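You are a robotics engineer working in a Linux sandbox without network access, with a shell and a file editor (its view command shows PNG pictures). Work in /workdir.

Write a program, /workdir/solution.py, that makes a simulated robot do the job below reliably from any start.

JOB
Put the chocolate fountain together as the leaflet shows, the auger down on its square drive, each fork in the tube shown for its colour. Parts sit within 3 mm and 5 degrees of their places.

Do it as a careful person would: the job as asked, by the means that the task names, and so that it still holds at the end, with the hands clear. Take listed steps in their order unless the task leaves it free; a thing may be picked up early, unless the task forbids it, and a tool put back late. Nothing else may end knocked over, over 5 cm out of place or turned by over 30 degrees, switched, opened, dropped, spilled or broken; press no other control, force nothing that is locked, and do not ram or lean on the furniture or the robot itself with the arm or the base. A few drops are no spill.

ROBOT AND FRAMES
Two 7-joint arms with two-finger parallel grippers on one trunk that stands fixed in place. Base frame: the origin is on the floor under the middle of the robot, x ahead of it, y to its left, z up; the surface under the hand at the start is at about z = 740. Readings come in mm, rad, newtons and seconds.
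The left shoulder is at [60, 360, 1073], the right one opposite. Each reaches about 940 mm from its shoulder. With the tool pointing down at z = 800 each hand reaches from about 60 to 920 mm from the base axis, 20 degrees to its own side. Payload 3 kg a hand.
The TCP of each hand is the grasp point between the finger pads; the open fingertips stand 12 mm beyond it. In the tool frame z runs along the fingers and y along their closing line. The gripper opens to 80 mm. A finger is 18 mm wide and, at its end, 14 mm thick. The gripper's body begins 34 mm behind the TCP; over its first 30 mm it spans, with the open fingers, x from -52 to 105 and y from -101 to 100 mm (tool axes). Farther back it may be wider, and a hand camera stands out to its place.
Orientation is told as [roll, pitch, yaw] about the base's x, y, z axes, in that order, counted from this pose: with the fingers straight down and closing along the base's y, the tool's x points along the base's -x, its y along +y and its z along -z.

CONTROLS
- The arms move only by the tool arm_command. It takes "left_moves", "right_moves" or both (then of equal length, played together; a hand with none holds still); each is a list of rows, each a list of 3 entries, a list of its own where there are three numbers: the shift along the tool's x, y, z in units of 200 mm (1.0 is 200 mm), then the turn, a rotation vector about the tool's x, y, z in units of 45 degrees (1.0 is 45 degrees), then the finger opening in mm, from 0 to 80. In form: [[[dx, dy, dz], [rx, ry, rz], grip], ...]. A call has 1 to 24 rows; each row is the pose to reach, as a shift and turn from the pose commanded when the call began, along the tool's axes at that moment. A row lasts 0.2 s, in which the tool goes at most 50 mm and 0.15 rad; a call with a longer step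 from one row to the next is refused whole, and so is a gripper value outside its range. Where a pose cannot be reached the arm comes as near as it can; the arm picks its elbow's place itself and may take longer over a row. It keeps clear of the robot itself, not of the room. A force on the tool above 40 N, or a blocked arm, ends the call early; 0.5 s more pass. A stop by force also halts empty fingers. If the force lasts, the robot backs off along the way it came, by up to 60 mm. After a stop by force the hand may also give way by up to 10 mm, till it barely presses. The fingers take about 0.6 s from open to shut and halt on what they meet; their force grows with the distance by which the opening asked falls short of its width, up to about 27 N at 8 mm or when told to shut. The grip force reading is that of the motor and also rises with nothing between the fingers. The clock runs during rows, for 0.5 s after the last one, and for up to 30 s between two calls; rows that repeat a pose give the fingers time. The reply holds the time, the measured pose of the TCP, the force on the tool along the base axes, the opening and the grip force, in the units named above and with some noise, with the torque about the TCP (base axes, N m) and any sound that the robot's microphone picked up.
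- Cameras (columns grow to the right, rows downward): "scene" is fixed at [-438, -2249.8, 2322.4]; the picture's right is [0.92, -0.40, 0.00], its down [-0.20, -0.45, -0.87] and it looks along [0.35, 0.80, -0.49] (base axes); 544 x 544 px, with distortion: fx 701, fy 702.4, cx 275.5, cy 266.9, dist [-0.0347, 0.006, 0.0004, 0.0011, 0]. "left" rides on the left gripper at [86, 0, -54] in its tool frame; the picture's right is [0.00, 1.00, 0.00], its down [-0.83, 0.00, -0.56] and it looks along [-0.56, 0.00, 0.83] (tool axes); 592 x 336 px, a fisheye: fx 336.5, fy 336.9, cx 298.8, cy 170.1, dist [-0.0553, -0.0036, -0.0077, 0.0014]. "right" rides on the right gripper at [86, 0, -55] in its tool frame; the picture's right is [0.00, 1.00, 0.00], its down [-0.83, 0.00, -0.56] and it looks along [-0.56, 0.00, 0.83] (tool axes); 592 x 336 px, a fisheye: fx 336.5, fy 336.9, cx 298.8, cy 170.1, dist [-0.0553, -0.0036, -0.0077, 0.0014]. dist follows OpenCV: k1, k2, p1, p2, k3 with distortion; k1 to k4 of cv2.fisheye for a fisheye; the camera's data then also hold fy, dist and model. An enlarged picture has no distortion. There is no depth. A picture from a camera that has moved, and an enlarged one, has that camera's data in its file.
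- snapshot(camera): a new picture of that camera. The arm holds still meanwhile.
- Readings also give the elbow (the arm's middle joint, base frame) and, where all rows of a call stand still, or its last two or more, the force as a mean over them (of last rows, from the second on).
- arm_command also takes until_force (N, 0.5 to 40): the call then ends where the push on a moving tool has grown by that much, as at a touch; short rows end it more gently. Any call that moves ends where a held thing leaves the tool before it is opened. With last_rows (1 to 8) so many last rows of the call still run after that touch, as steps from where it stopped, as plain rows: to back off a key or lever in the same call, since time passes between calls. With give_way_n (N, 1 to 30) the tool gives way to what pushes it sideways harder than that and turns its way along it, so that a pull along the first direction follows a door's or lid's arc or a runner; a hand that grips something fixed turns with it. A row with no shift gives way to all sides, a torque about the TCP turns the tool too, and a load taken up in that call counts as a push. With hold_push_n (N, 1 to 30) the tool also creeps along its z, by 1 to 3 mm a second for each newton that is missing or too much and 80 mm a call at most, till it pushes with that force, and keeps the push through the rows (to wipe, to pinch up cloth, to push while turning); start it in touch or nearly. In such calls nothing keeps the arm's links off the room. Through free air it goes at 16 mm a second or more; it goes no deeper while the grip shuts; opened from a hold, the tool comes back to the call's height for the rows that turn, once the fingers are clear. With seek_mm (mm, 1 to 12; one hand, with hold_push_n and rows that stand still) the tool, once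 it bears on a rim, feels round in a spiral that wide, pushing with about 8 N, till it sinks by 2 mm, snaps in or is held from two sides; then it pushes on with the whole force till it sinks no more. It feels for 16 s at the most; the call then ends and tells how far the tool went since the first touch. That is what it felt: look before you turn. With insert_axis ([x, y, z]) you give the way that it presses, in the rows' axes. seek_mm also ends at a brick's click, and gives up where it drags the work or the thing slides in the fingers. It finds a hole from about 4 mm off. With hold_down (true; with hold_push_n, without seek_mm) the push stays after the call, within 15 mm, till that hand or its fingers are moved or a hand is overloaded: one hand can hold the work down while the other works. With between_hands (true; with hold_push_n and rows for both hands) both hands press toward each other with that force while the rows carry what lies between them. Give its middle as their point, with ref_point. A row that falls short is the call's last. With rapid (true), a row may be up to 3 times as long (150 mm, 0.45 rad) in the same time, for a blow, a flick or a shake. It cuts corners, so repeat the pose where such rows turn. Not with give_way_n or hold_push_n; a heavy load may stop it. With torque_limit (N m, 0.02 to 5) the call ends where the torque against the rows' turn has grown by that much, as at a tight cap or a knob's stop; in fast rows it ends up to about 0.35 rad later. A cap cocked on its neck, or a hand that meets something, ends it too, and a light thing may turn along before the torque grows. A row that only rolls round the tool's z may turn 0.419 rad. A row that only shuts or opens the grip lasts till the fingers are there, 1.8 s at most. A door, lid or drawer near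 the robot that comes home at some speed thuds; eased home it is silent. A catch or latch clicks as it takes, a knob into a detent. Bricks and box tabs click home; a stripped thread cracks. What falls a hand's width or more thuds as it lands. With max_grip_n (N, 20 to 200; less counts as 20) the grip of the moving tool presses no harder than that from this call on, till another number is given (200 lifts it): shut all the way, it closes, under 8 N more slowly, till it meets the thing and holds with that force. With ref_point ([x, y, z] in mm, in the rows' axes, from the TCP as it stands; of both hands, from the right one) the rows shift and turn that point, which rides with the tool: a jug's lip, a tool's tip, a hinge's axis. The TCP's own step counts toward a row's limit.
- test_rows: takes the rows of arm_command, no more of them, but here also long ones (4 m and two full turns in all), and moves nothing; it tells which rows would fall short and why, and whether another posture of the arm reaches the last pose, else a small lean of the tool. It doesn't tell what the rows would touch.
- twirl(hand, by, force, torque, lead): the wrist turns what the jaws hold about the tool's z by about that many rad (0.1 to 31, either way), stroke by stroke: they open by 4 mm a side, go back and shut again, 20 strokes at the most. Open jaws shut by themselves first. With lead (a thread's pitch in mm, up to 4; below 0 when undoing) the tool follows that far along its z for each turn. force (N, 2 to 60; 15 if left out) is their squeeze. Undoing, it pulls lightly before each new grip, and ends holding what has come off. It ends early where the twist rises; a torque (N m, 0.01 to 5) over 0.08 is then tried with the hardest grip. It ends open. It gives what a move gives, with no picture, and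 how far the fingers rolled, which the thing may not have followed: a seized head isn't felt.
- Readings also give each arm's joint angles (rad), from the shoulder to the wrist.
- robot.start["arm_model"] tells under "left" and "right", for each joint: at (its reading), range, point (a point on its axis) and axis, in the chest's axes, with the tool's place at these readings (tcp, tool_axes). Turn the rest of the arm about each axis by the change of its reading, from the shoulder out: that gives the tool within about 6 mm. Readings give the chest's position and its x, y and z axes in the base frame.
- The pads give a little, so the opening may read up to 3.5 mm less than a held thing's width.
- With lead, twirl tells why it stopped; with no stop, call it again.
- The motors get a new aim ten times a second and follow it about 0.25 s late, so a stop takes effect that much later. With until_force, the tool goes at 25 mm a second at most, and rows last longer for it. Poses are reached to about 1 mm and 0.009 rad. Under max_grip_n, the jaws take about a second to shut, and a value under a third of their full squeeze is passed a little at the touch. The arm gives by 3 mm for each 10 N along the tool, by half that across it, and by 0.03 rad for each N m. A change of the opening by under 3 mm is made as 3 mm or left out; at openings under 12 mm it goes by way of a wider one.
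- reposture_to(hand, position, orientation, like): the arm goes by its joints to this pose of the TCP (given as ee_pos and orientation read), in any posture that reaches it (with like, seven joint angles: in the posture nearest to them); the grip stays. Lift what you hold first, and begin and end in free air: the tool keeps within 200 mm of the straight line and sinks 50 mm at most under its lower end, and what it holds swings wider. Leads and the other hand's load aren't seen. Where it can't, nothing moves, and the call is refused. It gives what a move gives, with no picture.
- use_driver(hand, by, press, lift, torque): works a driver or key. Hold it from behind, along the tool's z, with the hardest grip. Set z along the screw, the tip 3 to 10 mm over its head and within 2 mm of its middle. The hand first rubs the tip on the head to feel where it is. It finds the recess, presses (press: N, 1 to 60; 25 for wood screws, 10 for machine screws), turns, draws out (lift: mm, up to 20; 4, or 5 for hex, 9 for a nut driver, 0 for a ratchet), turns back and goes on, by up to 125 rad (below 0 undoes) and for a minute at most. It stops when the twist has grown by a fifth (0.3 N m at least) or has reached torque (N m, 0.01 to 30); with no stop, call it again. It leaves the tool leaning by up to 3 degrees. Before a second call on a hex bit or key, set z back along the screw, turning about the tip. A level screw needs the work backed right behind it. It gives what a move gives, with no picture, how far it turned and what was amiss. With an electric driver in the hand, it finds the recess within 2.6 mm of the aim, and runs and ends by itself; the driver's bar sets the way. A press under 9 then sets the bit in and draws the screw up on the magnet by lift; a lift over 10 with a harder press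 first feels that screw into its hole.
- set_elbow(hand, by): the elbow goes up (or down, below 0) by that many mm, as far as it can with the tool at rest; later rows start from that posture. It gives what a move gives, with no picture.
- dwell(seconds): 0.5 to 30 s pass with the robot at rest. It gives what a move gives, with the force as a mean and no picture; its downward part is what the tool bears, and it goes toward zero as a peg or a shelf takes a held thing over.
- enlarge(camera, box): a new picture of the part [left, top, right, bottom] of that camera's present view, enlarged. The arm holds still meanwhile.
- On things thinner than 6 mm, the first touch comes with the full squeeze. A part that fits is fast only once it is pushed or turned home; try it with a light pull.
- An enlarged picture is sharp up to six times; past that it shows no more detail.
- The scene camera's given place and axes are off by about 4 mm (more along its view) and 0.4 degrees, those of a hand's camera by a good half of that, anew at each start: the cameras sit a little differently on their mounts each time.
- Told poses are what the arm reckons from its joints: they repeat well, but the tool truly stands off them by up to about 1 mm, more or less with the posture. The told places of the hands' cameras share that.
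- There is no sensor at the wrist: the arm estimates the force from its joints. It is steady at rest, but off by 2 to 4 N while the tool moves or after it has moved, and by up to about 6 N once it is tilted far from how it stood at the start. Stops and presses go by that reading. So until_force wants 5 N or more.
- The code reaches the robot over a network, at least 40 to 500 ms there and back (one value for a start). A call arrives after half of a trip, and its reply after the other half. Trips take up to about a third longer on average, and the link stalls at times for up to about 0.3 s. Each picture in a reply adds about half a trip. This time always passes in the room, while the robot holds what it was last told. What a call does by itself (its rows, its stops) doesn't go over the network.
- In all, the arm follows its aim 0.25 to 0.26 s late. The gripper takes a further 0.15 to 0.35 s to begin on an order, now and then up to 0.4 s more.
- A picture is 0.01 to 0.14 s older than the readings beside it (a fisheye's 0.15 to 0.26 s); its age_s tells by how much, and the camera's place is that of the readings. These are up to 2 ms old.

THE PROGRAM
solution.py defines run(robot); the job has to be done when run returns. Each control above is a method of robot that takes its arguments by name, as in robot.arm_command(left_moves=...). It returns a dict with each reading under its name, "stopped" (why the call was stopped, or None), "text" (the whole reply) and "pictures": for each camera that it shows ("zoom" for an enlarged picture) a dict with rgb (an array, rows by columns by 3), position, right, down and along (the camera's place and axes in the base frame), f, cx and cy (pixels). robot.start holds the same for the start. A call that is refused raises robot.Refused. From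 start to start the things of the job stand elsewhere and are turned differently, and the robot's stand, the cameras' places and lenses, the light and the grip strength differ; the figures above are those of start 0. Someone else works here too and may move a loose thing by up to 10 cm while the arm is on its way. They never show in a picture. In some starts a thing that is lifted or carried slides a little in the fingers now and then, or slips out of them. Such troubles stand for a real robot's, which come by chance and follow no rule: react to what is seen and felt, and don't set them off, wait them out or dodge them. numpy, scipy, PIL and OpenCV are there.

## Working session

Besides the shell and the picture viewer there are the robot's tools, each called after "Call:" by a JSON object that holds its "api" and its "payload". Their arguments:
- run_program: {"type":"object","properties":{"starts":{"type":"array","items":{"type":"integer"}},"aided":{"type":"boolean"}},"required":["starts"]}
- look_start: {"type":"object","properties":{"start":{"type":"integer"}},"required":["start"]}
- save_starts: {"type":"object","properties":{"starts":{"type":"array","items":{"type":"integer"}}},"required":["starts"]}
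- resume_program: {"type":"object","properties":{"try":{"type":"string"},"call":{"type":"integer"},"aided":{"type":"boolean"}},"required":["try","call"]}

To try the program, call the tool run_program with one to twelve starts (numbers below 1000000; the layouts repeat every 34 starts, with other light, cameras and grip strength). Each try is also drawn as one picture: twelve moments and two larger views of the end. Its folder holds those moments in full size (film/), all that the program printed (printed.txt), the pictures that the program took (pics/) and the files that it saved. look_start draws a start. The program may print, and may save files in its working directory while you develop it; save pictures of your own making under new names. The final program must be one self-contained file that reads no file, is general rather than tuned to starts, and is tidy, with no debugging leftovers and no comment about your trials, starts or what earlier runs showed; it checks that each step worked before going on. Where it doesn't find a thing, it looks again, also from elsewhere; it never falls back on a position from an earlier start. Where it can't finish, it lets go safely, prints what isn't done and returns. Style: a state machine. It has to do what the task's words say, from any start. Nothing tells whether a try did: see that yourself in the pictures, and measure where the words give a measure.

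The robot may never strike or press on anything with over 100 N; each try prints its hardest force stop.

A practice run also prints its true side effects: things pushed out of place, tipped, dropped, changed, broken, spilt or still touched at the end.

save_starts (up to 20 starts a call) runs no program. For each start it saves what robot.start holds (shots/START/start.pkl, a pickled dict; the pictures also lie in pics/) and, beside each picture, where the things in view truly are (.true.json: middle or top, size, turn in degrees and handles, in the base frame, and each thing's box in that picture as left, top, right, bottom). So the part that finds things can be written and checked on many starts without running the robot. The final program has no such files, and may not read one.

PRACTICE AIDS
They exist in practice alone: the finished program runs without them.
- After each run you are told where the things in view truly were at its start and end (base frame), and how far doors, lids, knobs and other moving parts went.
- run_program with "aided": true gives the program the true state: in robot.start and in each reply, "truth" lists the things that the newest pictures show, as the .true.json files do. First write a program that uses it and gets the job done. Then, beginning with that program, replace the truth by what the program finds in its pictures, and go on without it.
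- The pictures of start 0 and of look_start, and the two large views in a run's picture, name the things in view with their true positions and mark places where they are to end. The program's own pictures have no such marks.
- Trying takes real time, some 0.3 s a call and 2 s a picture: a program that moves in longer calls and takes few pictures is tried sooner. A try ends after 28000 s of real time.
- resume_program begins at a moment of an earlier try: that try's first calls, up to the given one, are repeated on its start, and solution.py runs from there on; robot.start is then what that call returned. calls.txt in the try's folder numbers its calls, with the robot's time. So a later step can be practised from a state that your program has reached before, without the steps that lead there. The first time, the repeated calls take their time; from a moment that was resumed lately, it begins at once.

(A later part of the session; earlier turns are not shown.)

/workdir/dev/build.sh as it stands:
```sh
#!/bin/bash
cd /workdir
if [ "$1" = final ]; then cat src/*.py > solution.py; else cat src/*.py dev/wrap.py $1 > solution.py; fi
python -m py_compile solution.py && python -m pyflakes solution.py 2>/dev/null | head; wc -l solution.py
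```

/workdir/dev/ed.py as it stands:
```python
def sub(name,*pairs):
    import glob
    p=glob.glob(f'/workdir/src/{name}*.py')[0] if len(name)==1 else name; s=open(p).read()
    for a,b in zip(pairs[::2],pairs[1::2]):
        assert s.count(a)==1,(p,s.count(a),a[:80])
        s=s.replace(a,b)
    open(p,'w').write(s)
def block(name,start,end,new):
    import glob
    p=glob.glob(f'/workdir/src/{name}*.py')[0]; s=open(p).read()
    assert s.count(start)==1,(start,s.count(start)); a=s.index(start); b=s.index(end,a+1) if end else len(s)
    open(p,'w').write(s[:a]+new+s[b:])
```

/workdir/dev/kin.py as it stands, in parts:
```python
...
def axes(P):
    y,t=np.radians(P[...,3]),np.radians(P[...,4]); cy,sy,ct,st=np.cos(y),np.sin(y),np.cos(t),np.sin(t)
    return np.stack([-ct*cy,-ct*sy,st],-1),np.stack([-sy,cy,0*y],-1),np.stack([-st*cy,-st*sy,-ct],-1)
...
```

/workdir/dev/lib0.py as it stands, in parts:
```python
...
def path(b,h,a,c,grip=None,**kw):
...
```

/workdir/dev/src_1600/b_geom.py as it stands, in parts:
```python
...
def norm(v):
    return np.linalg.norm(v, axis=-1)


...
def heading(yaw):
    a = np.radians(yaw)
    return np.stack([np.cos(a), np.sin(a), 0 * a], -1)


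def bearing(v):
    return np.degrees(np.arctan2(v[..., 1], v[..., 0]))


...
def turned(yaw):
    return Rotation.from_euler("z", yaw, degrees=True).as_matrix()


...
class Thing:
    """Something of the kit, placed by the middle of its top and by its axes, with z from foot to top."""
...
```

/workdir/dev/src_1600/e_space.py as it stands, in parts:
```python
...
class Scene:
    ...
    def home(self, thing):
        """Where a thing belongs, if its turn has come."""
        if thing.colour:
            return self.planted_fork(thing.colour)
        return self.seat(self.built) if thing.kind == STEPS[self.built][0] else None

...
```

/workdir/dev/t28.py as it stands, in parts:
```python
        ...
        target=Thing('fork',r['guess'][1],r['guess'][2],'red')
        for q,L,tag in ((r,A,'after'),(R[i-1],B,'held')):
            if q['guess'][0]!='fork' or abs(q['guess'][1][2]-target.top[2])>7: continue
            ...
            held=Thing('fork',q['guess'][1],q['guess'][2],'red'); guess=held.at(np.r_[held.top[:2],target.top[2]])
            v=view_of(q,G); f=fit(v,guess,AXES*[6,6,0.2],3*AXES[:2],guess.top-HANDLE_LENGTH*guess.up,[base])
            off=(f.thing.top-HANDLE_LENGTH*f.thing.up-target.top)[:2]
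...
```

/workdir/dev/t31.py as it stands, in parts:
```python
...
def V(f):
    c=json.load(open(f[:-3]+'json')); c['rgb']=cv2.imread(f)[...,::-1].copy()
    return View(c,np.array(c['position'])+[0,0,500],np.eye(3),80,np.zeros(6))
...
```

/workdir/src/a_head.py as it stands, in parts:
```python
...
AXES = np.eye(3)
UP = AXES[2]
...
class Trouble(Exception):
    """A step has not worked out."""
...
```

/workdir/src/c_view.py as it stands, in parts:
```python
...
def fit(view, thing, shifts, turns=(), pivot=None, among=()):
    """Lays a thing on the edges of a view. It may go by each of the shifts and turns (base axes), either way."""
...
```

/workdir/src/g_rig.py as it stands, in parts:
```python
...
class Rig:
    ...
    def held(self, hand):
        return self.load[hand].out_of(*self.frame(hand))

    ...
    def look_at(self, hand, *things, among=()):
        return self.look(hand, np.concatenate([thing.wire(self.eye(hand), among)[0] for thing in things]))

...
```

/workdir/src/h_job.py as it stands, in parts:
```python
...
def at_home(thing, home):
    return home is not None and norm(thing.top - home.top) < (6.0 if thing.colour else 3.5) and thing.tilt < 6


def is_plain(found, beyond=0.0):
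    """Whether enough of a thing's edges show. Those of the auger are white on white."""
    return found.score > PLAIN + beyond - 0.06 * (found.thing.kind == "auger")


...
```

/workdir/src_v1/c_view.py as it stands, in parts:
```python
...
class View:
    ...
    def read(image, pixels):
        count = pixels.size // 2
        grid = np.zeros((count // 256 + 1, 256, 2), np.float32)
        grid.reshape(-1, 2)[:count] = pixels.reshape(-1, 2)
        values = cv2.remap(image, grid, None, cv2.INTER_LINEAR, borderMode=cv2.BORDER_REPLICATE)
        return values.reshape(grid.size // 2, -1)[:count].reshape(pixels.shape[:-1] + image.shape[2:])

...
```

View /workdir/v/f460.png

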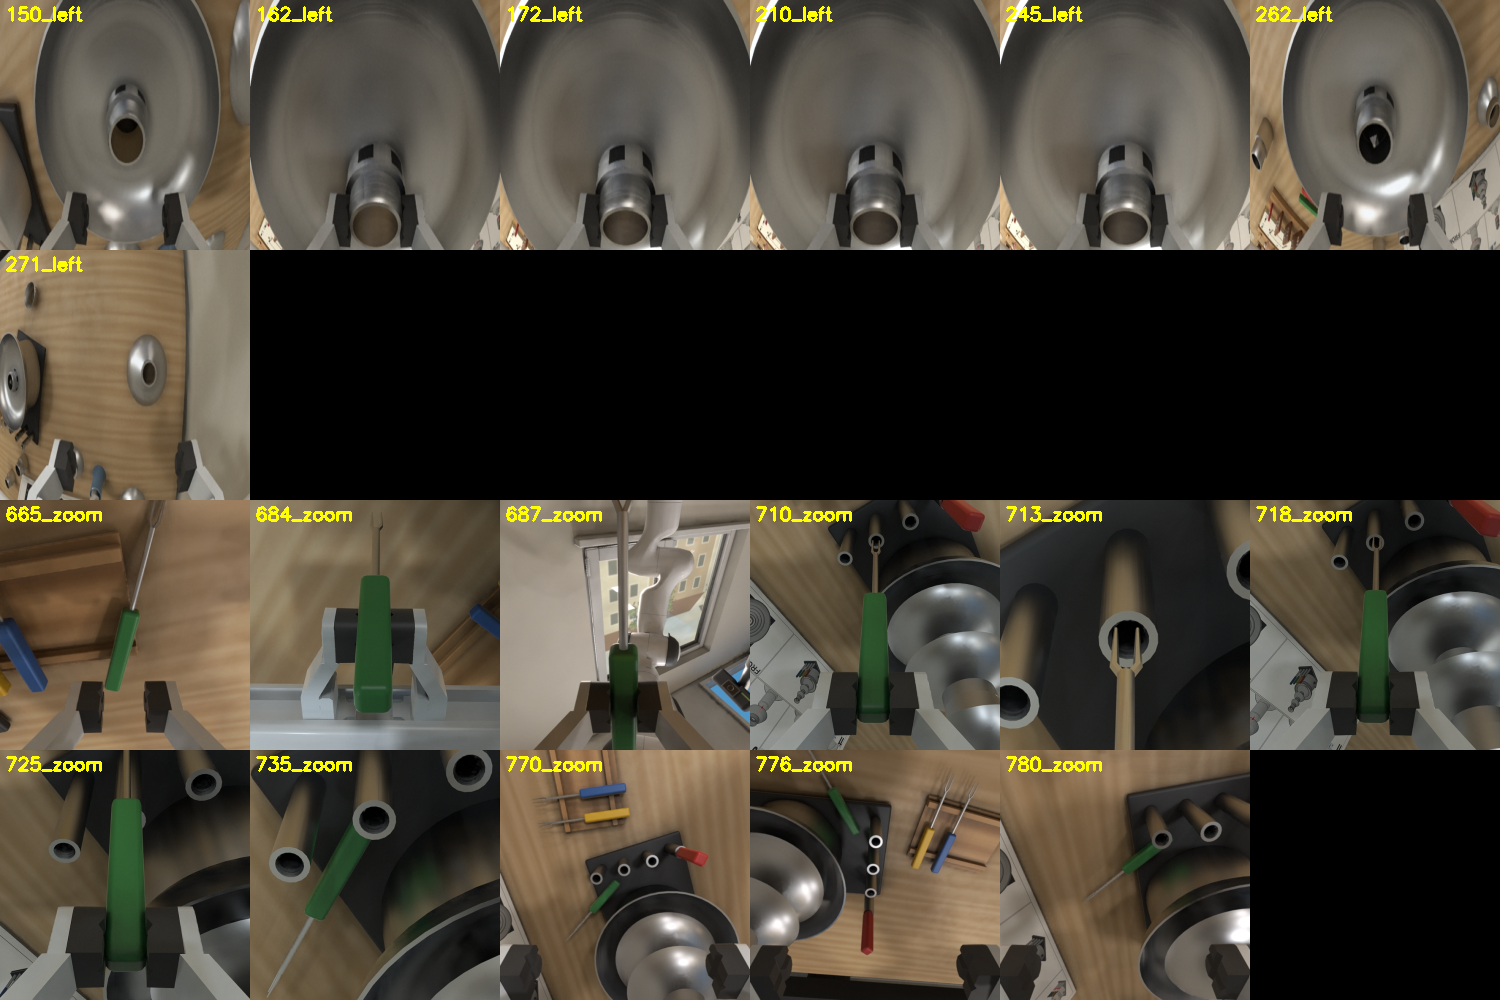

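```bash
cd /workdir && python - <<'E'
import sys; sys.path.insert(0,'/workdir/dev')
from ed import sub
sub('h','''def at_home(thing, home):
    return home is not None and norm(thing.top - home.top) < (6.0 if thing.colour else 3.5) and thing.tilt < 6
''','''def at_home(thing, home):
    """A part of the tower that has sunk to its height is on the axis, even if that was thought to be a little aside."""
    return home is not None and norm((thing.top - home.top) / (6.0 if thing.colour else np.array([9.0, 9.0, 3.5]))) < 1 and thing.tilt < 6
''','''        if norm(rig.held(hand).middle - target.middle) > 1.2:
''','''        held = rig.held(hand)
        if norm(held.middle - target.middle) > 1.2:
            found = fit(rig.look_at(hand, held), held, AXES * [12, 12, 0.2], 6 * AXES[:2], held.middle, [self.scene.base])
            if is_plain(found) and norm(found.thing.middle - target.middle) > 7:
                raise Trouble(f"the {target.name} has gone down beside its tube")
''')
E
sed -e 's/AXES\*\[6,6,0.2\],3\*AXES/AXES*[12,12,0.2],6*AXES/' -e "s/((r,A,'after'),(R\[i-1\],B,'held'))/((R[i-1],B,'held'),(R[i-2],A,'held'))/" dev/t28.py > dev/t32.py
cat > dev/t33.py <<'E'
exec(open('/workdir/dev/t31.py').read().split("d='runs")[0])
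d='runs/039_start458/pics/'
base=Thing('base',[641,29.5,840],turned(-88)); t=base.top+base.axes@[126,19,-6]
tube=fit(V(d+'713_zoom.png'),Thing('tube',t),AXES*[12,12,0.3]); print(tube.thing.top,tube.score)
v=V(d+'725_zoom.png'); yaw=bearing(v.axes[:,2]); print(yaw)
for off in (0,3,6):
    g=Thing('fork',tube.thing.top+70*UP-off*heading(yaw),turned(yaw),'green')
    f=fit(v,g,AXES*[12,12,0.2],6*AXES[:2],g.middle,[base]); print(f.thing.middle-tube.thing.top,round(f.score,2),round(f.thing.tilt,1))
E
(python dev/t33.py &  timeout 40 python dev/t32.py 027 028 033 035 038 2>&1 | cut -c1-110; wait); dev/build.sh final
```

```text
[665.4 -95.4 834. ] 0.7417801669058242
61.72150312499981
[-2.5 -7.6 -2. ] 0.84 8.8
[-2.1 -7.1 -2. ] 0.78 3.7
[-2.5 -7.7 -2. ] 0.84 8.9
runs/027_start15 held 633 true [ 2.1 -0.3] seen [2.8 0.1] 0.89 tilt 1.7
runs/027_start15 held 709 true [ 2.4 -0.4] seen [2.8 0.4] 0.89 tilt 1.3
runs/027_start15 held 874 true [ 0.2 -1.5] seen [ 1.6 -0.6] 0.87 tilt 1.7
runs/028_start6 held 620 true [-0.7 -0.8] seen [-0.6  0.1] 0.88 tilt 4.2
runs/028_start6 held 750 true [ 2.8 -0.3] seen [2.4 0.1] 0.89 tilt 1.3
runs/033_start301 held 560 true [ 2.5 -0.6] seen [ 1.2 -0.1] 0.85 tilt 6.1
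runs/033_start305 held 662 true [ 3.  -1.5] seen [2.4 0.2] 0.85 tilt 7.2
runs/033_start305 held 789 true [ 2.9 -0.6] seen [3.1 0.2] 0.88 tilt 1.8
runs/035_start437 held 516 true [ 1.5 -0.5] seen [2.5 0.6] 0.85 tilt 4.8
runs/035_start437 held 588 true [ 2.8 -0.4] seen [ 2.7 -0.2] 0.81 tilt 2.4
runs/038_start305 held 738 true [ 3.  -0.1] seen [2.3 0.4] 0.86 tilt 8.0
runs/038_start305 held 897 true [ 1.5 -2. ] seen [ 1.8 -0.8] 0.89 tilt 3.7
runs/038_start437 held 525 true [ 1.5 -0.5] seen [1.5 0.3] 0.91 tilt 1.4
runs/038_start437 held 596 true [ 1.8 -0.4] seen [ 3.6 -0. ] 0.88 tilt 2.9
runs/038_start437 held 729 true [ 3.1 -0.3] seen [ 3.  -0.4] 0.80 tilt 0.7
runs/038_start6 held 626 true [1.1 0.3] seen [1.5 0.1] 0.86 tilt 5.3
runs/038_start6 held 788 true [-0.3 -0.2] seen [0.  0.6] 0.91 tilt 3.4
Traceback (most recent call last):
  File "/workdir/dev/t32.py", line 26, in <module>
    L=np.array(L); print(len(L),'true mean',L[:,:2].mean(0),'sd',L[:,:2].std(0),'err mean',(L[:,2:]-L[:,:2]).m
                                            ~^^^^^^
IndexError: too many indices for array: array is 1-dimensional, but 2 were indexed
2177 solution.py
```

```bash
cd /workdir && sed -i 's/norm(found.thing.middle - target.middle) > 7:/norm(found.thing.middle - target.middle) > 6:/' src/h_job.py && dev/build.sh final && cp solution.py dev/final_v5.py && diff dev/final_v4.py solution.py; awk 'length>140' solution.py | wc -l
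```

```text
2177 solution.py
1711c1711,1712
<     return home is not None and norm(thing.top - home.top) < (6.0 if thing.colour else 3.5) and thing.tilt < 6
---
>     """A part of the tower that has sunk to its height is on the axis, even if that was thought to be a little aside."""
>     return home is not None and norm((thing.top - home.top) / (6.0 if thing.colour else np.array([9.0, 9.0, 3.5]))) < 1 and thing.tilt < 6
2011c2012,2016
<         if norm(rig.held(hand).middle - target.middle) > 1.2:
---
>         held = rig.held(hand)
>         if norm(held.middle - target.middle) > 1.2:
>             found = fit(rig.look_at(hand, held), held, AXES * [12, 12, 0.2], 6 * AXES[:2], held.middle, [self.scene.base])
>             if is_plain(found) and norm(found.thing.middle - target.middle) > 6:
>                 raise Trouble(f"the {target.name} has gone down beside its tube")
0
```

Call:
{"api": "run_program", "payload": {"starts": [463,464,465,466,467,468,469,470,471,472], "aided": false}}

```text
start 463: the program ran to its end; ended at 1538 s after 867 calls; force stops 0; side effects: none; picture: runs/040_start463/film.png
truly, at the start (base frame, mm): fountain base middle [489.0, 32.0, 797.0], turned -162.0 degrees; fountain basin middle [588.0, 282.0, 760.0], turned -97.0 degrees; riser tube middle [883.0, -180.0, 774.0], turned 87.0 degrees; large tier middle [487.0, 513.0, 758.0], turned -159.0 degrees; riser tube middle [733.0, -209.0, 774.0], turned 155.0 degrees; medium tier middle [707.0, 466.0, 757.0], turned 78.0 degrees; riser tube middle [759.0, -44.0, 774.0], turned 93.0 degrees; small tier middle [761.0, 261.0, 756.0], turned -91.0 degrees; fountain crown middle [711.0, 76.0, 756.0], turned 30.0 degrees; auger middle [807.0, 348.0, 850.0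], turned -85.0 degrees; dipping fork middle [607.0, -241.0, 760.0], turned -77.0 degrees; dipping fork middle [591.0, -171.0, 760.0], turned -77.0 degrees; dipping fork middle [615.0, -276.0, 760.0], turned -77.0 degrees; dipping fork middle [599.0, -206.0, 760.0], turned -77.0 degrees; fork rest middle [591.0, -226.0, 749.0], turned -77.0 degrees; leaflet middle [928.0, 82.0, 873.0], turned -90.0 degrees
truly, at the end (base frame, mm): fountain base middle [489.0, 32.0, 797.0], turned -162.0 degrees; fountain basin middle [521.0, 41.0, 845.0], turned -124.0 degrees; riser tube middle [521.0, 40.0, 987.0], turned -11.0 degrees; large tier middle [520.0, 40.0, 879.0], turned 130.0 degrees; riser tube middle [521.0, 41.0, 931.0], turned 177.0 degrees; medium tier middle [521.0, 41.0, 936.0], turned 33.0 degrees; riser tube middle [521.0, 40.0, 876.0], turned 108.0 degrees; small tier middle [521.0, 39.0, 993.0], turned -163.0 degrees; fountain crown middle [521.0, 40.0, 1025.0], turned -59.0 degrees; auger middle [520.0, 41.0, 941.0], turned -158.0 degrees; dipping fork middle [382.0, 55.0, 832.0], turned -73.0 degrees; dipping fork middle [395.0, 21.0, 832.0], turned -72.0 degrees; dipping fork middle [406.0, -16.0, 832.0], turned -73.0 degrees; dipping fork middle [418.0, -52.0, 832.0], turned -73.0 degrees; door slab middle [531.0, -445.0, 774.0], turned -90.0 degrees; side wall middle [573.0, -445.0, 776.0], turned -90.0 degrees
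forks, from the base's +y to its -y: blue, green, yellow, red
seat: the large tier has slipped out of the fingers
the fountain is assembled

start 464: the program ran to its end; ended at 1192 s after 721 calls; force stops 0; side effects: none; picture: runs/040_start464/film.png
truly, at the start (base frame, mm): fountain base middle [502.0, 44.0, 797.0], turned -169.0 degrees; fountain basin middle [529.0, 324.0, 760.0], turned -106.0 degrees; riser tube middle [864.0, -177.0, 774.0], turned -96.0 degrees; large tier middle [609.0, 544.0, 758.0], turned -114.0 degrees; riser tube middle [724.0, 121.0, 774.0], turned 133.0 degrees; medium tier middle [880.0, 473.0, 757.0], turned 81.0 degrees; riser tube middle [459.0, -189.0, 774.0], turned -6.0 degrees; small tier middle [718.0, 221.0, 756.0], turned -110.0 degrees; fountain crown middle [737.0, -12.0, 756.0], turned -74.0 degrees; auger middle [720.0, 331.0, 850.0], turned -71.0 degrees; dipping fork middle [656.0, -223.0, 760.0], turned -57.0 degrees; dipping fork middle [617.0, -163.0, 760.0], turned -57.0 degrees; dipping fork middle [676.0, -253.0, 760.0], turned -57.0 degrees; dipping fork middle [636.0, -193.0, 760.0], turned -57.0 degrees; fork rest middle [636.0, -214.0, 749.0], turned -57.0 degrees; narrow pot middle [720.0, 331.0, 777.0], turned -71.0 degrees
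truly, at the end (base frame, mm): fountain base middle [502.0, 44.0, 797.0], turned -169.0 degrees; fountain basin middle [534.0, 49.0, 845.0], turned -129.0 degrees; riser tube middle [535.0, 48.0, 987.0], turned -81.0 degrees; large tier middle [535.0, 48.0, 879.0], turned 149.0 degrees; medium tier middle [535.0, 48.0, 936.0], turned 80.0 degrees; riser tube middle [535.0, 48.0, 931.0], turned 16.0 degrees; small tier middle [535.0, 47.0, 993.0], turned -143.0 degrees; fountain crown middle [536.0, 48.0, 1025.0], turned 8.0 degrees; auger middle [534.0, 49.0, 941.0], turned 11.0 degrees; dipping fork middle [400.0, 81.0, 832.0], turned -94.0 degrees; dipping fork middle [407.0, 44.0, 832.0], turned -79.0 degrees; dipping fork middle [414.0, 7.0, 832.0], turned -80.0 degrees; dipping fork middle [421.0, -30.0, 832.0], turned -79.0 degrees; door slab middle [531.0, -445.0, 774.0], turned -90.0 degrees; side wall middle [573.0, -445.0, 776.0], turned -90.0 degrees; side wall middle [615.0, -445.0, 776.0], turned -90.0 degrees
forks, from the base's +y to its -y: blue, green, yellow, red
take: the fingers have not caught the small tier
the fountain is assembled

start 465: the program ran to its end; ended at 1281 s after 725 calls; force stops 0; side effects: none; picture: runs/040_start465/film.png
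truly, at the start (base frame, mm): fountain base middle [602.0, 32.0, 797.0], turned -179.0 degrees; fountain basin middle [591.0, 280.0, 760.0], turned -93.0 degrees; riser tube middle [803.0, -104.0, 774.0], turned 86.0 degrees; large tier middle [583.0, 490.0, 758.0], turned -159.0 degrees; riser tube middle [870.0, -268.0, 774.0], turned 51.0 degrees; medium tier middle [797.0, 413.0, 757.0], turned 30.0 degrees; riser tube middle [692.0, -318.0, 774.0], turned 13.0 degrees; small tier middle [795.0, 173.0, 756.0], turned 169.0 degrees; fountain crown middle [806.0, 18.0, 756.0], turned -59.0 degrees; auger middle [896.0, 280.0, 850.0], turned -99.0 degrees; dipping fork middle [689.0, -178.0, 760.0], turned -61.0 degrees; dipping fork middle [653.0, -115.0, 760.0], turned -61.0 degrees; dipping fork middle [706.0, -209.0, 760.0], turned -61.0 degrees; dipping fork middle [671.0, -146.0, 760.0], turned -61.0 degrees; fork rest middle [669.0, -168.0, 749.0], turned -61.0 degrees; side wall middle [623.0, -495.0, 776.0], turned -90.0 degrees
truly, at the end (base frame, mm): fountain base middle [602.0, 32.0, 797.0], turned -179.0 degrees; fountain basin middle [635.0, 31.0, 845.0], turned -115.0 degrees; riser tube middle [635.0, 31.0, 876.0], turned 100.0 degrees; large tier middle [635.0, 31.0, 879.0], turned 110.0 degrees; riser tube middle [635.0, 31.0, 987.0], turned -83.0 degrees; medium tier middle [636.0, 31.0, 936.0], turned -8.0 degrees; riser tube middle [636.0, 31.0, 931.0], turned 5.0 degrees; small tier middle [635.0, 31.0, 993.0], turned 154.0 degrees; fountain crown middle [635.0, 31.0, 1025.0], turned 76.0 degrees; auger middle [635.0, 31.0, 941.0], turned -94.0 degrees; dipping fork middle [508.0, 85.0, 832.0], turned -89.0 degrees; dipping fork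 middle [508.0, 47.0, 832.0], turned -81.0 degrees; dipping fork middle [510.0, 9.0, 832.0], turned -88.0 degrees; dipping fork middle [510.0, -29.0, 832.0], turned -88.0 degrees; door slab middle [581.0, -495.0, 774.0], turned -90.0 degrees; side wall middle [623.0, -495.0, 776.0], turned -90.0 degrees
forks, from the base's +y to its -y: blue, green, yellow, red
the fountain is assembled

start 466: the program ran to its end; ended at 1258 s after 823 calls; force stops 0; side effects: none; picture: runs/040_start466/film.png
truly, at the start (base frame, mm): fountain base middle [629.0, -5.0, 797.0], turned -87.0 degrees; fountain basin middle [660.0, 255.0, 760.0], turned -90.0 degrees; riser tube middle [532.0, -252.0, 774.0], turned 153.0 degrees; large tier middle [537.0, 449.0, 758.0], turned -107.0 degrees; riser tube middle [953.0, -264.0, 774.0], turned 147.0 degrees; medium tier middle [787.0, 437.0, 757.0], turned 156.0 degrees; riser tube middle [697.0, -340.0, 774.0], turned -161.0 degrees; small tier middle [825.0, 196.0, 756.0], turned -93.0 degrees; fountain crown middle [817.0, 42.0, 756.0], turned -101.0 degrees; auger middle [865.0, 291.0, 850.0], turned -65.0 degrees; dipping fork middle [673.0, -235.0, 760.0], turned -92.0 degrees; dipping fork middle [675.0, -163.0, 760.0], turned -92.0 degrees; dipping fork middle [671.0, -271.0, 760.0], turned -92.0 degrees; dipping fork middle [674.0, -199.0, 760.0], turned -92.0 degrees; fork rest middle [661.0, -217.0, 749.0], turned -92.0 degrees; narrow pot middle [865.0, 291.0, 777.0], turned -65.0 degrees
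truly, at the end (base frame, mm): fountain base middle [629.0, -5.0, 797.0], turned -87.0 degrees; fountain basin middle [628.0, 28.0, 845.0], turned -111.0 degrees; riser tube middle [628.0, 29.0, 876.0], turned 176.0 degrees; large tier middle [628.0, 29.0, 879.0], turned -144.0 degrees; riser tube middle [628.0, 29.0, 987.0], turned 49.0 degrees; medium tier middle [627.0, 29.0, 936.0], turned 119.0 degrees; riser tube middle [628.0, 29.0, 931.0], turned -56.0 degrees; small tier middle [628.0, 29.0, 993.0], turned -154.0 degrees; fountain crown middle [628.0, 29.0, 1025.0], turned 35.0 degrees; auger middle [628.0, 28.0, 941.0], turned -89.0 degrees; dipping fork middle [579.0, -102.0, 832.0], turned -37.0 degrees; dipping fork middle [616.0, -100.0, 832.0], turned 4.0 degrees; dipping fork middle [654.0, -96.0, 832.0], turned 54.0 degrees; dipping fork middle [692.0, -95.0, 832.0], turned 4.0 degrees; door slab middle [581.0, -495.0, 774.0], turned -90.0 degrees; side wall middle [623.0, -495.0, 776.0], turned -90.0 degrees
forks, from the base's +y to its -y: blue, green, yellow, red
the fountain is assembled

start 467: the program ran to its end; ended at 1621 s after 873 calls; force stops 0; side effects: none; picture: runs/040_start467/film.png
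truly, at the start (base frame, mm): fountain base middle [541.0, -48.0, 797.0], turned -178.0 degrees; fountain basin middle [529.0, 248.0, 760.0], turned -116.0 degrees; riser tube middle [757.0, 82.0, 774.0], turned 64.0 degrees; large tier middle [497.0, 471.0, 758.0], turned -179.0 degrees; riser tube middle [429.0, -291.0, 774.0], turned 81.0 degrees; medium tier middle [835.0, 440.0, 757.0], turned -14.0 degrees; riser tube middle [912.0, -294.0, 774.0], turned 150.0 degrees; small tier middle [769.0, 186.0, 756.0], turned -87.0 degrees; fountain crown middle [745.0, -54.0, 756.0], turned 101.0 degrees; auger middle [704.0, 285.0, 850.0], turned -94.0 degrees; dipping fork middle [617.0, -243.0, 760.0], turned -90.0 degrees; dipping fork middle [617.0, -171.0, 760.0], turned -90.0 degrees; dipping fork middle [617.0, -279.0, 760.0], turned -90.0 degrees; dipping fork middle [617.0, -207.0, 760.0], turned -90.0 degrees; fork rest middle [605.0, -225.0, 749.0], turned -90.0 degrees; narrow pot middle [704.0, 285.0, 777.0], turned -94.0 degrees
truly, at the end (base frame, mm): fountain base middle [541.0, -48.0, 797.0], turned -178.0 degrees; fountain basin middle [574.0, -48.0, 845.0], turned -138.0 degrees; large tier middle [575.0, -49.0, 879.0], turned 99.0 degrees; medium tier middle [575.0, -50.0, 936.0], turned -59.0 degrees; riser tube middle [574.0, -49.0, 987.0], turned 15.0 degrees; small tier middle [574.0, -49.0, 993.0], turned -111.0 degrees; fountain crown middle [574.0, -49.0, 1025.0], turned 176.0 degrees; auger middle [574.0, -48.0, 941.0], turned -94.0 degrees; dipping fork middle [447.0, 4.0, 832.0], turned -88.0 degrees; dipping fork middle [447.0, -34.0, 832.0], turned -88.0 degrees; dipping fork middle [450.0, -71.0, 832.0], turned -85.0 degrees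; dipping fork middle [451.0, -109.0, 832.0], turned -88.0 degrees; door slab middle [531.0, -495.0, 774.0], turned -90.0 degrees; side wall middle [573.0, -495.0, 776.0], turned -90.0 degrees; side wall middle [615.0, -495.0, 776.0], turned -90.0 degrees
forks, from the base's +y to its -y: blue, green, yellow, red
seat: the small tier has slipped out of the fingers
the fountain is assembled

start 468: the program ran to its end; ended at 1193 s after 705 calls; force stops 0; side effects: none; picture: runs/040_start468/film.png
truly, at the start (base frame, mm): fountain base middle [523.0, 50.0, 797.0], turned 150.0 degrees; fountain basin middle [633.0, 319.0, 760.0], turned -93.0 degrees; riser tube middle [809.0, 106.0, 774.0], turned -50.0 degrees; large tier middle [647.0, 530.0, 758.0], turned 97.0 degrees; riser tube middle [827.0, -133.0, 774.0], turned 149.0 degrees; medium tier middle [934.0, 505.0, 757.0], turned -83.0 degrees; riser tube middle [712.0, -112.0, 774.0], turned 97.0 degrees; small tier middle [802.0, 216.0, 756.0], turned -170.0 degrees; fountain crown middle [721.0, 60.0, 756.0], turned -15.0 degrees; auger middle [857.0, 367.0, 850.0], turned -81.0 degrees; dipping fork middle [532.0, -214.0, 760.0], turned -116.0 degrees; dipping fork middle [563.0, -149.0, 760.0], turned -116.0 degrees; dipping fork middle [516.0, -246.0, 760.0], turned -116.0 degrees; dipping fork middle [548.0, -181.0, 760.0], turned -116.0 degrees; fork rest middle [529.0, -192.0, 749.0], turned -116.0 degrees; narrow pot middle [857.0, 367.0, 777.0], turned -81.0 degrees
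truly, at the end (base frame, mm): fountain base middle [523.0, 50.0, 797.0], turned 149.0 degrees; fountain basin middle [551.0, 33.0, 845.0], turned -116.0 degrees; riser tube middle [551.0, 34.0, 931.0], turned -66.0 degrees; large tier middle [552.0, 33.0, 879.0], turned 15.0 degrees; riser tube middle [551.0, 33.0, 987.0], turned 171.0 degrees; medium tier middle [551.0, 34.0, 936.0], turned 37.0 degrees; riser tube middle [552.0, 33.0, 876.0], turned 112.0 degrees; small tier middle [551.0, 34.0, 993.0], turned 167.0 degrees; fountain crown middle [551.0, 34.0, 1025.0], turned -98.0 degrees; auger middle [551.0, 33.0, 941.0], turned 144.0 degrees; dipping fork middle [471.0, 146.0, 832.0], turned -120.0 degrees; dipping fork middle [451.0, 113.0, 832.0], turned -135.0 degrees; dipping fork middle [434.0, 80.0, 832.0], turned -120.0 degrees; dipping fork middle [414.0, 48.0, 832.0], turned -113.0 degrees; door slab middle [581.0, -445.0, 774.0], turned -90.0 degrees; side wall middle [623.0, -445.0, 776.0], turned -90.0 degrees
forks, from the base's +y to its -y: blue, green, yellow, red
the fountain is assembled

start 469: the program ran to its end; ended at 1514 s after 866 calls; force stops 0; side effects: none; picture: runs/040_start469/film.png
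truly, at the start (base frame, mm): fountain base middle [498.0, 102.0, 797.0], turned 132.0 degrees; fountain basin middle [616.0, 375.0, 760.0], turned -80.0 degrees; riser tube middle [802.0, 8.0, 774.0], turned -131.0 degrees; large tier middle [547.0, 611.0, 758.0], turned -47.0 degrees; riser tube middle [513.0, -93.0, 774.0], turned -172.0 degrees; medium tier middle [928.0, 569.0, 757.0], turned -74.0 degrees; riser tube middle [805.0, -140.0, 774.0], turned -128.0 degrees; small tier middle [821.0, 323.0, 756.0], turned -100.0 degrees; fountain crown middle [706.0, 68.0, 756.0], turned -64.0 degrees; auger middle [834.0, 446.0, 850.0], turned -92.0 degrees; dipping fork middle [664.0, -169.0, 760.0], turned -85.0 degrees; dipping fork middle [659.0, -97.0, 760.0], turned -85.0 degrees; dipping fork middle [667.0, -205.0, 760.0], turned -85.0 degrees; dipping fork middle [661.0, -133.0, 760.0], turned -85.0 degrees; fork rest middle [651.0, -152.0, 749.0], turned -85.0 degrees; door slab middle [581.0, -395.0, 774.0], turned -90.0 degrees
truly, at the end (base frame, mm): fountain base middle [498.0, 102.0, 797.0], turned 132.0 degrees; fountain basin middle [520.0, 77.0, 845.0], turned -105.0 degrees; riser tube middle [520.0, 77.0, 931.0], turned 4.0 degrees; large tier middle [520.0, 77.0, 879.0], turned -153.0 degrees; riser tube middle [520.0, 77.0, 876.0], turned -164.0 degrees; medium tier middle [519.0, 77.0, 936.0], turned 82.0 degrees; riser tube middle [520.0, 76.0, 987.0], turned -98.0 degrees; small tier middle [520.0, 77.0, 993.0], turned -162.0 degrees; fountain crown middle [520.0, 77.0, 1025.0], turned -132.0 degrees; auger middle [519.0, 76.0, 941.0], turned 137.0 degrees; dipping fork middle [477.0, 209.0, 832.0], turned -123.0 degrees; dipping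 fork middle [449.0, 184.0, 832.0], turned -139.0 degrees; dipping fork middle [422.0, 157.0, 832.0], turned -124.0 degrees; dipping fork middle [392.0, 133.0, 832.0], turned -139.0 degrees; door slab middle [581.0, -395.0, 774.0], turned -90.0 degrees; side wall middle [623.0, -395.0, 776.0], turned -90.0 degrees
forks, from the base's +y to its -y: blue, green, yellow, red
take: the riser is not where it was
take: the left hand has met something on its way to the medium tier
the fountain is assembled

start 470: the program ran to its end; ended at 1475 s after 833 calls; force stops 0; side effects: none; picture: runs/040_start470/film.png
truly, at the start (base frame, mm): fountain base middle [656.0, -2.0, 797.0], turned -83.0 degrees; fountain basin middle [626.0, 288.0, 760.0], turned 103.0 degrees; riser tube middle [756.0, -181.0, 774.0], turned 161.0 degrees; large tier middle [595.0, 499.0, 758.0], turned 98.0 degrees; riser tube middle [582.0, -362.0, 774.0], turned 51.0 degrees; medium tier middle [915.0, 450.0, 757.0], turned 70.0 degrees; riser tube middle [791.0, -325.0, 774.0], turned 120.0 degrees; small tier middle [803.0, 187.0, 756.0], turned -81.0 degrees; fountain crown middle [929.0, -288.0, 756.0], turned -27.0 degrees; auger middle [843.0, 304.0, 850.0], turned -96.0 degrees; dipping fork middle [613.0, -246.0, 760.0], turned -93.0 degrees; dipping fork middle [617.0, -174.0, 760.0], turned -93.0 degrees; dipping fork middle [611.0, -282.0, 760.0], turned -93.0 degrees; dipping fork middle [615.0, -210.0, 760.0], turned -93.0 degrees; fork rest middle [602.0, -228.0, 749.0], turned -93.0 degrees; narrow pot middle [843.0, 304.0, 777.0], turned -96.0 degrees
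truly, at the end (base frame, mm): fountain base middle [656.0, -2.0, 797.0], turned -83.0 degrees; fountain basin middle [652.0, 31.0, 845.0], turned 80.0 degrees; large tier middle [652.0, 32.0, 879.0], turned -7.0 degrees; riser tube middle [652.0, 31.0, 987.0], turned 80.0 degrees; medium tier middle [652.0, 32.0, 936.0], turned -172.0 degrees; riser tube middle [652.0, 32.0, 931.0], turned 150.0 degrees; small tier middle [652.0, 31.0, 993.0], turned -100.0 degrees; fountain crown middle [652.0, 31.0, 1025.0], turned -117.0 degrees; auger middle [653.0, 31.0, 941.0], turned -81.0 degrees; dipping fork middle [612.0, -101.0, 832.0], turned 7.0 degrees; dipping fork middle [649.0, -97.0, 832.0], turned 8.0 degrees; dipping fork middle [687.0, -91.0, 832.0], turned 7.0 degrees; dipping fork middle [725.0, -86.0, 832.0], turned 0.0 degrees; door slab middle [581.0, -495.0, 774.0], turned -90.0 degrees; side wall middle [623.0, -495.0, 776.0], turned -90.0 degrees
forks, from the base's +y to its -y: blue, green, yellow, red
take: the small tier is not where it was
the fountain is assembled

start 471: the program ran to its end; ended at 1265 s after 757 calls; force stops 0; side effects: none; picture: runs/040_start471/film.png
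truly, at the start (base frame, mm): fountain base middle [525.0, 25.0, 797.0], turned 5.0 degrees; fountain basin middle [558.0, 270.0, 760.0], turned 9.0 degrees; riser tube middle [874.0, -229.0, 774.0], turned -159.0 degrees; large tier middle [507.0, 480.0, 758.0], turned 84.0 degrees; riser tube middle [727.0, -355.0, 774.0], turned 158.0 degrees; medium tier middle [800.0, 428.0, 757.0], turned 176.0 degrees; riser tube middle [383.0, -141.0, 774.0], turned 135.0 degrees; small tier middle [746.0, 169.0, 756.0], turned -23.0 degrees; fountain crown middle [749.0, -5.0, 756.0], turned 39.0 degrees; auger middle [727.0, 293.0, 850.0], turned -125.0 degrees; dipping fork middle [642.0, -232.0, 760.0], turned -85.0 degrees; dipping fork middle [636.0, -160.0, 760.0], turned -85.0 degrees; dipping fork middle [645.0, -268.0, 760.0], turned -85.0 degrees; dipping fork middle [639.0, -196.0, 760.0], turned -85.0 degrees; fork rest middle [629.0, -215.0, 749.0], turned -85.0 degrees; narrow pot middle [727.0, 293.0, 777.0], turned -125.0 degrees
truly, at the end (base frame, mm): fountain base middle [525.0, 25.0, 797.0], turned 5.0 degrees; fountain basin middle [492.0, 24.0, 845.0], turned -22.0 degrees; riser tube middle [492.0, 24.0, 987.0], turned 51.0 degrees; large tier middle [492.0, 24.0, 879.0], turned -5.0 degrees; riser tube middle [492.0, 24.0, 931.0], turned -157.0 degrees; medium tier middle [492.0, 24.0, 936.0], turned 94.0 degrees; riser tube middle [492.0, 24.0, 876.0], turned 173.0 degrees; small tier middle [492.0, 24.0, 993.0], turned -31.0 degrees; fountain crown middle [492.0, 24.0, 1025.0], turned 128.0 degrees; auger middle [492.0, 24.0, 941.0], turned 5.0 degrees; dipping fork middle [622.0, -23.0, 832.0], turned 94.0 degrees; dipping fork middle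 [620.0, 15.0, 832.0], turned 94.0 degrees; dipping fork middle [617.0, 53.0, 832.0], turned 95.0 degrees; dipping fork middle [615.0, 91.0, 832.0], turned 94.0 degrees; door slab middle [531.0, -495.0, 774.0], turned -90.0 degrees; side wall middle [573.0, -495.0, 776.0], turned -90.0 degrees
forks, from the base's +y to its -y: blue, green, yellow, red
the fountain is assembled

start 472: the program ran to its end; ended at 1271 s after 793 calls; force stops 1, the hardest at 40 N; side effects: none; picture: runs/040_start472/film.png
truly, at the start (base frame, mm): fountain base middle [641.0, 55.0, 797.0], turned -92.0 degrees; fountain basin middle [437.0, 305.0, 760.0], turned 78.0 degrees; riser tube middle [650.0, 236.0, 774.0], turned -149.0 degrees; large tier middle [597.0, 529.0, 758.0], turned -78.0 degrees; riser tube middle [639.0, -312.0, 774.0], turned 165.0 degrees; medium tier middle [832.0, 494.0, 757.0], turned -134.0 degrees; riser tube middle [751.0, -296.0, 774.0], turned 126.0 degrees; small tier middle [747.0, 265.0, 756.0], turned -97.0 degrees; fountain crown middle [816.0, 143.0, 756.0], turned -57.0 degrees; auger middle [721.0, 366.0, 850.0], turned -86.0 degrees; dipping fork middle [675.0, -177.0, 760.0], turned -91.0 degrees; dipping fork middle [676.0, -105.0, 760.0], turned -91.0 degrees; dipping fork middle [674.0, -213.0, 760.0], turned -91.0 degrees; dipping fork middle [675.0, -141.0, 760.0], turned -91.0 degrees; narrow pot middle [721.0, 366.0, 777.0], turned -86.0 degrees; fork rest middle [663.0, -158.0, 749.0], turned -91.0 degrees
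truly, at the end (base frame, mm): fountain base middle [641.0, 55.0, 797.0], turned -92.0 degrees; fountain basin middle [643.0, 88.0, 845.0], turned 63.0 degrees; large tier middle [642.0, 87.0, 879.0], turned -153.0 degrees; riser tube middle [643.0, 88.0, 987.0], turned -157.0 degrees; medium tier middle [643.0, 88.0, 936.0], turned 110.0 degrees; riser tube middle [643.0, 87.0, 931.0], turned 134.0 degrees; small tier middle [643.0, 88.0, 993.0], turned -1.0 degrees; fountain crown middle [643.0, 87.0, 1025.0], turned -58.0 degrees; auger middle [643.0, 88.0, 941.0], turned -87.0 degrees; dipping fork middle [581.0, -36.0, 832.0], turned -2.0 degrees; dipping fork middle [620.0, -38.0, 832.0], turned -1.0 degrees; dipping fork middle [658.0, -38.0, 832.0], turned -2.0 degrees; dipping fork middle [696.0, -39.0, 832.0], turned -22.0 degrees; door slab middle [581.0, -445.0, 774.0], turned -90.0 degrees; side wall middle [623.0, -445.0, 776.0], turned -90.0 degrees
forks, from the base's +y to its -y: blue, green, yellow, red
seat: the small tier has slipped out of the fingers
the fountain is assembled
```

```bash
cd /workdir && cmp solution.py dev/final_v5.py && echo same && python3 -m py_compile solution.py && echo compiles && grep -nE "open\(|pickle|np\.load|imread|truth" solution.py | head; ls | head -30; sed -n 1,40p dev/endcheck.py
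```

```text
same
compiles
__pycache__
dev
old
pics
runs
shots
solution.py
src
src_v1
start0
v
"""usage: endcheck.py < text  (lines: start, then the 'truly, at the end' line)"""
import sys,re,numpy as np
for line in sys.stdin:
    if not line.strip(): continue
    tag,rest=line.split(':',1)
    T=[(m[1].strip(),np.array(eval(m[2])),float(m[3])) for m in re.finditer(r'([a-z ]+) middle (\[.*?\]), turned (-?[\d.]+)',rest)]
    _,c,yaw=next(t for t in T if t[0]=='fountain base'); a=np.radians(yaw); R=np.array([[np.cos(a),-np.sin(a)],[np.sin(a),np.cos(a)]]); ax=c[:2]+R@[-33.05,1.05]
    tower=[np.hypot(*(p[:2]-ax)) for n,p,_ in T if n in('fountain basin','riser tube','large tier','medium tier','small tier','fountain crown','auger')]
    forks=[min(np.hypot(*(p[:2]-ax-R@[126,y])) for y in(57,19,-19,-57)) for n,p,_ in T if n=='dipping fork']
    print(tag,'tower max %.1f'%max(tower),'forks max %.1f'%max(forks),'z',sorted(int(p[2]) for n,p,_ in T if n not in('door slab','side wall','gable wall','fountain base')))
```

```bash
cd /workdir && ls runs | tail -12; d=$(ls -d runs/*040* | head -1); ls $d | head -20; timeout 20 grep -rl "truly" runs/*040* 2>/dev/null | head
```

```text
039_start461
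039_start462
040_start463
040_start464
040_start465
040_start466
040_start467
040_start468
040_start469
040_start470
040_start471
040_start472
calls.txt
film
film.png
pics
printed.txt
solution.py
```

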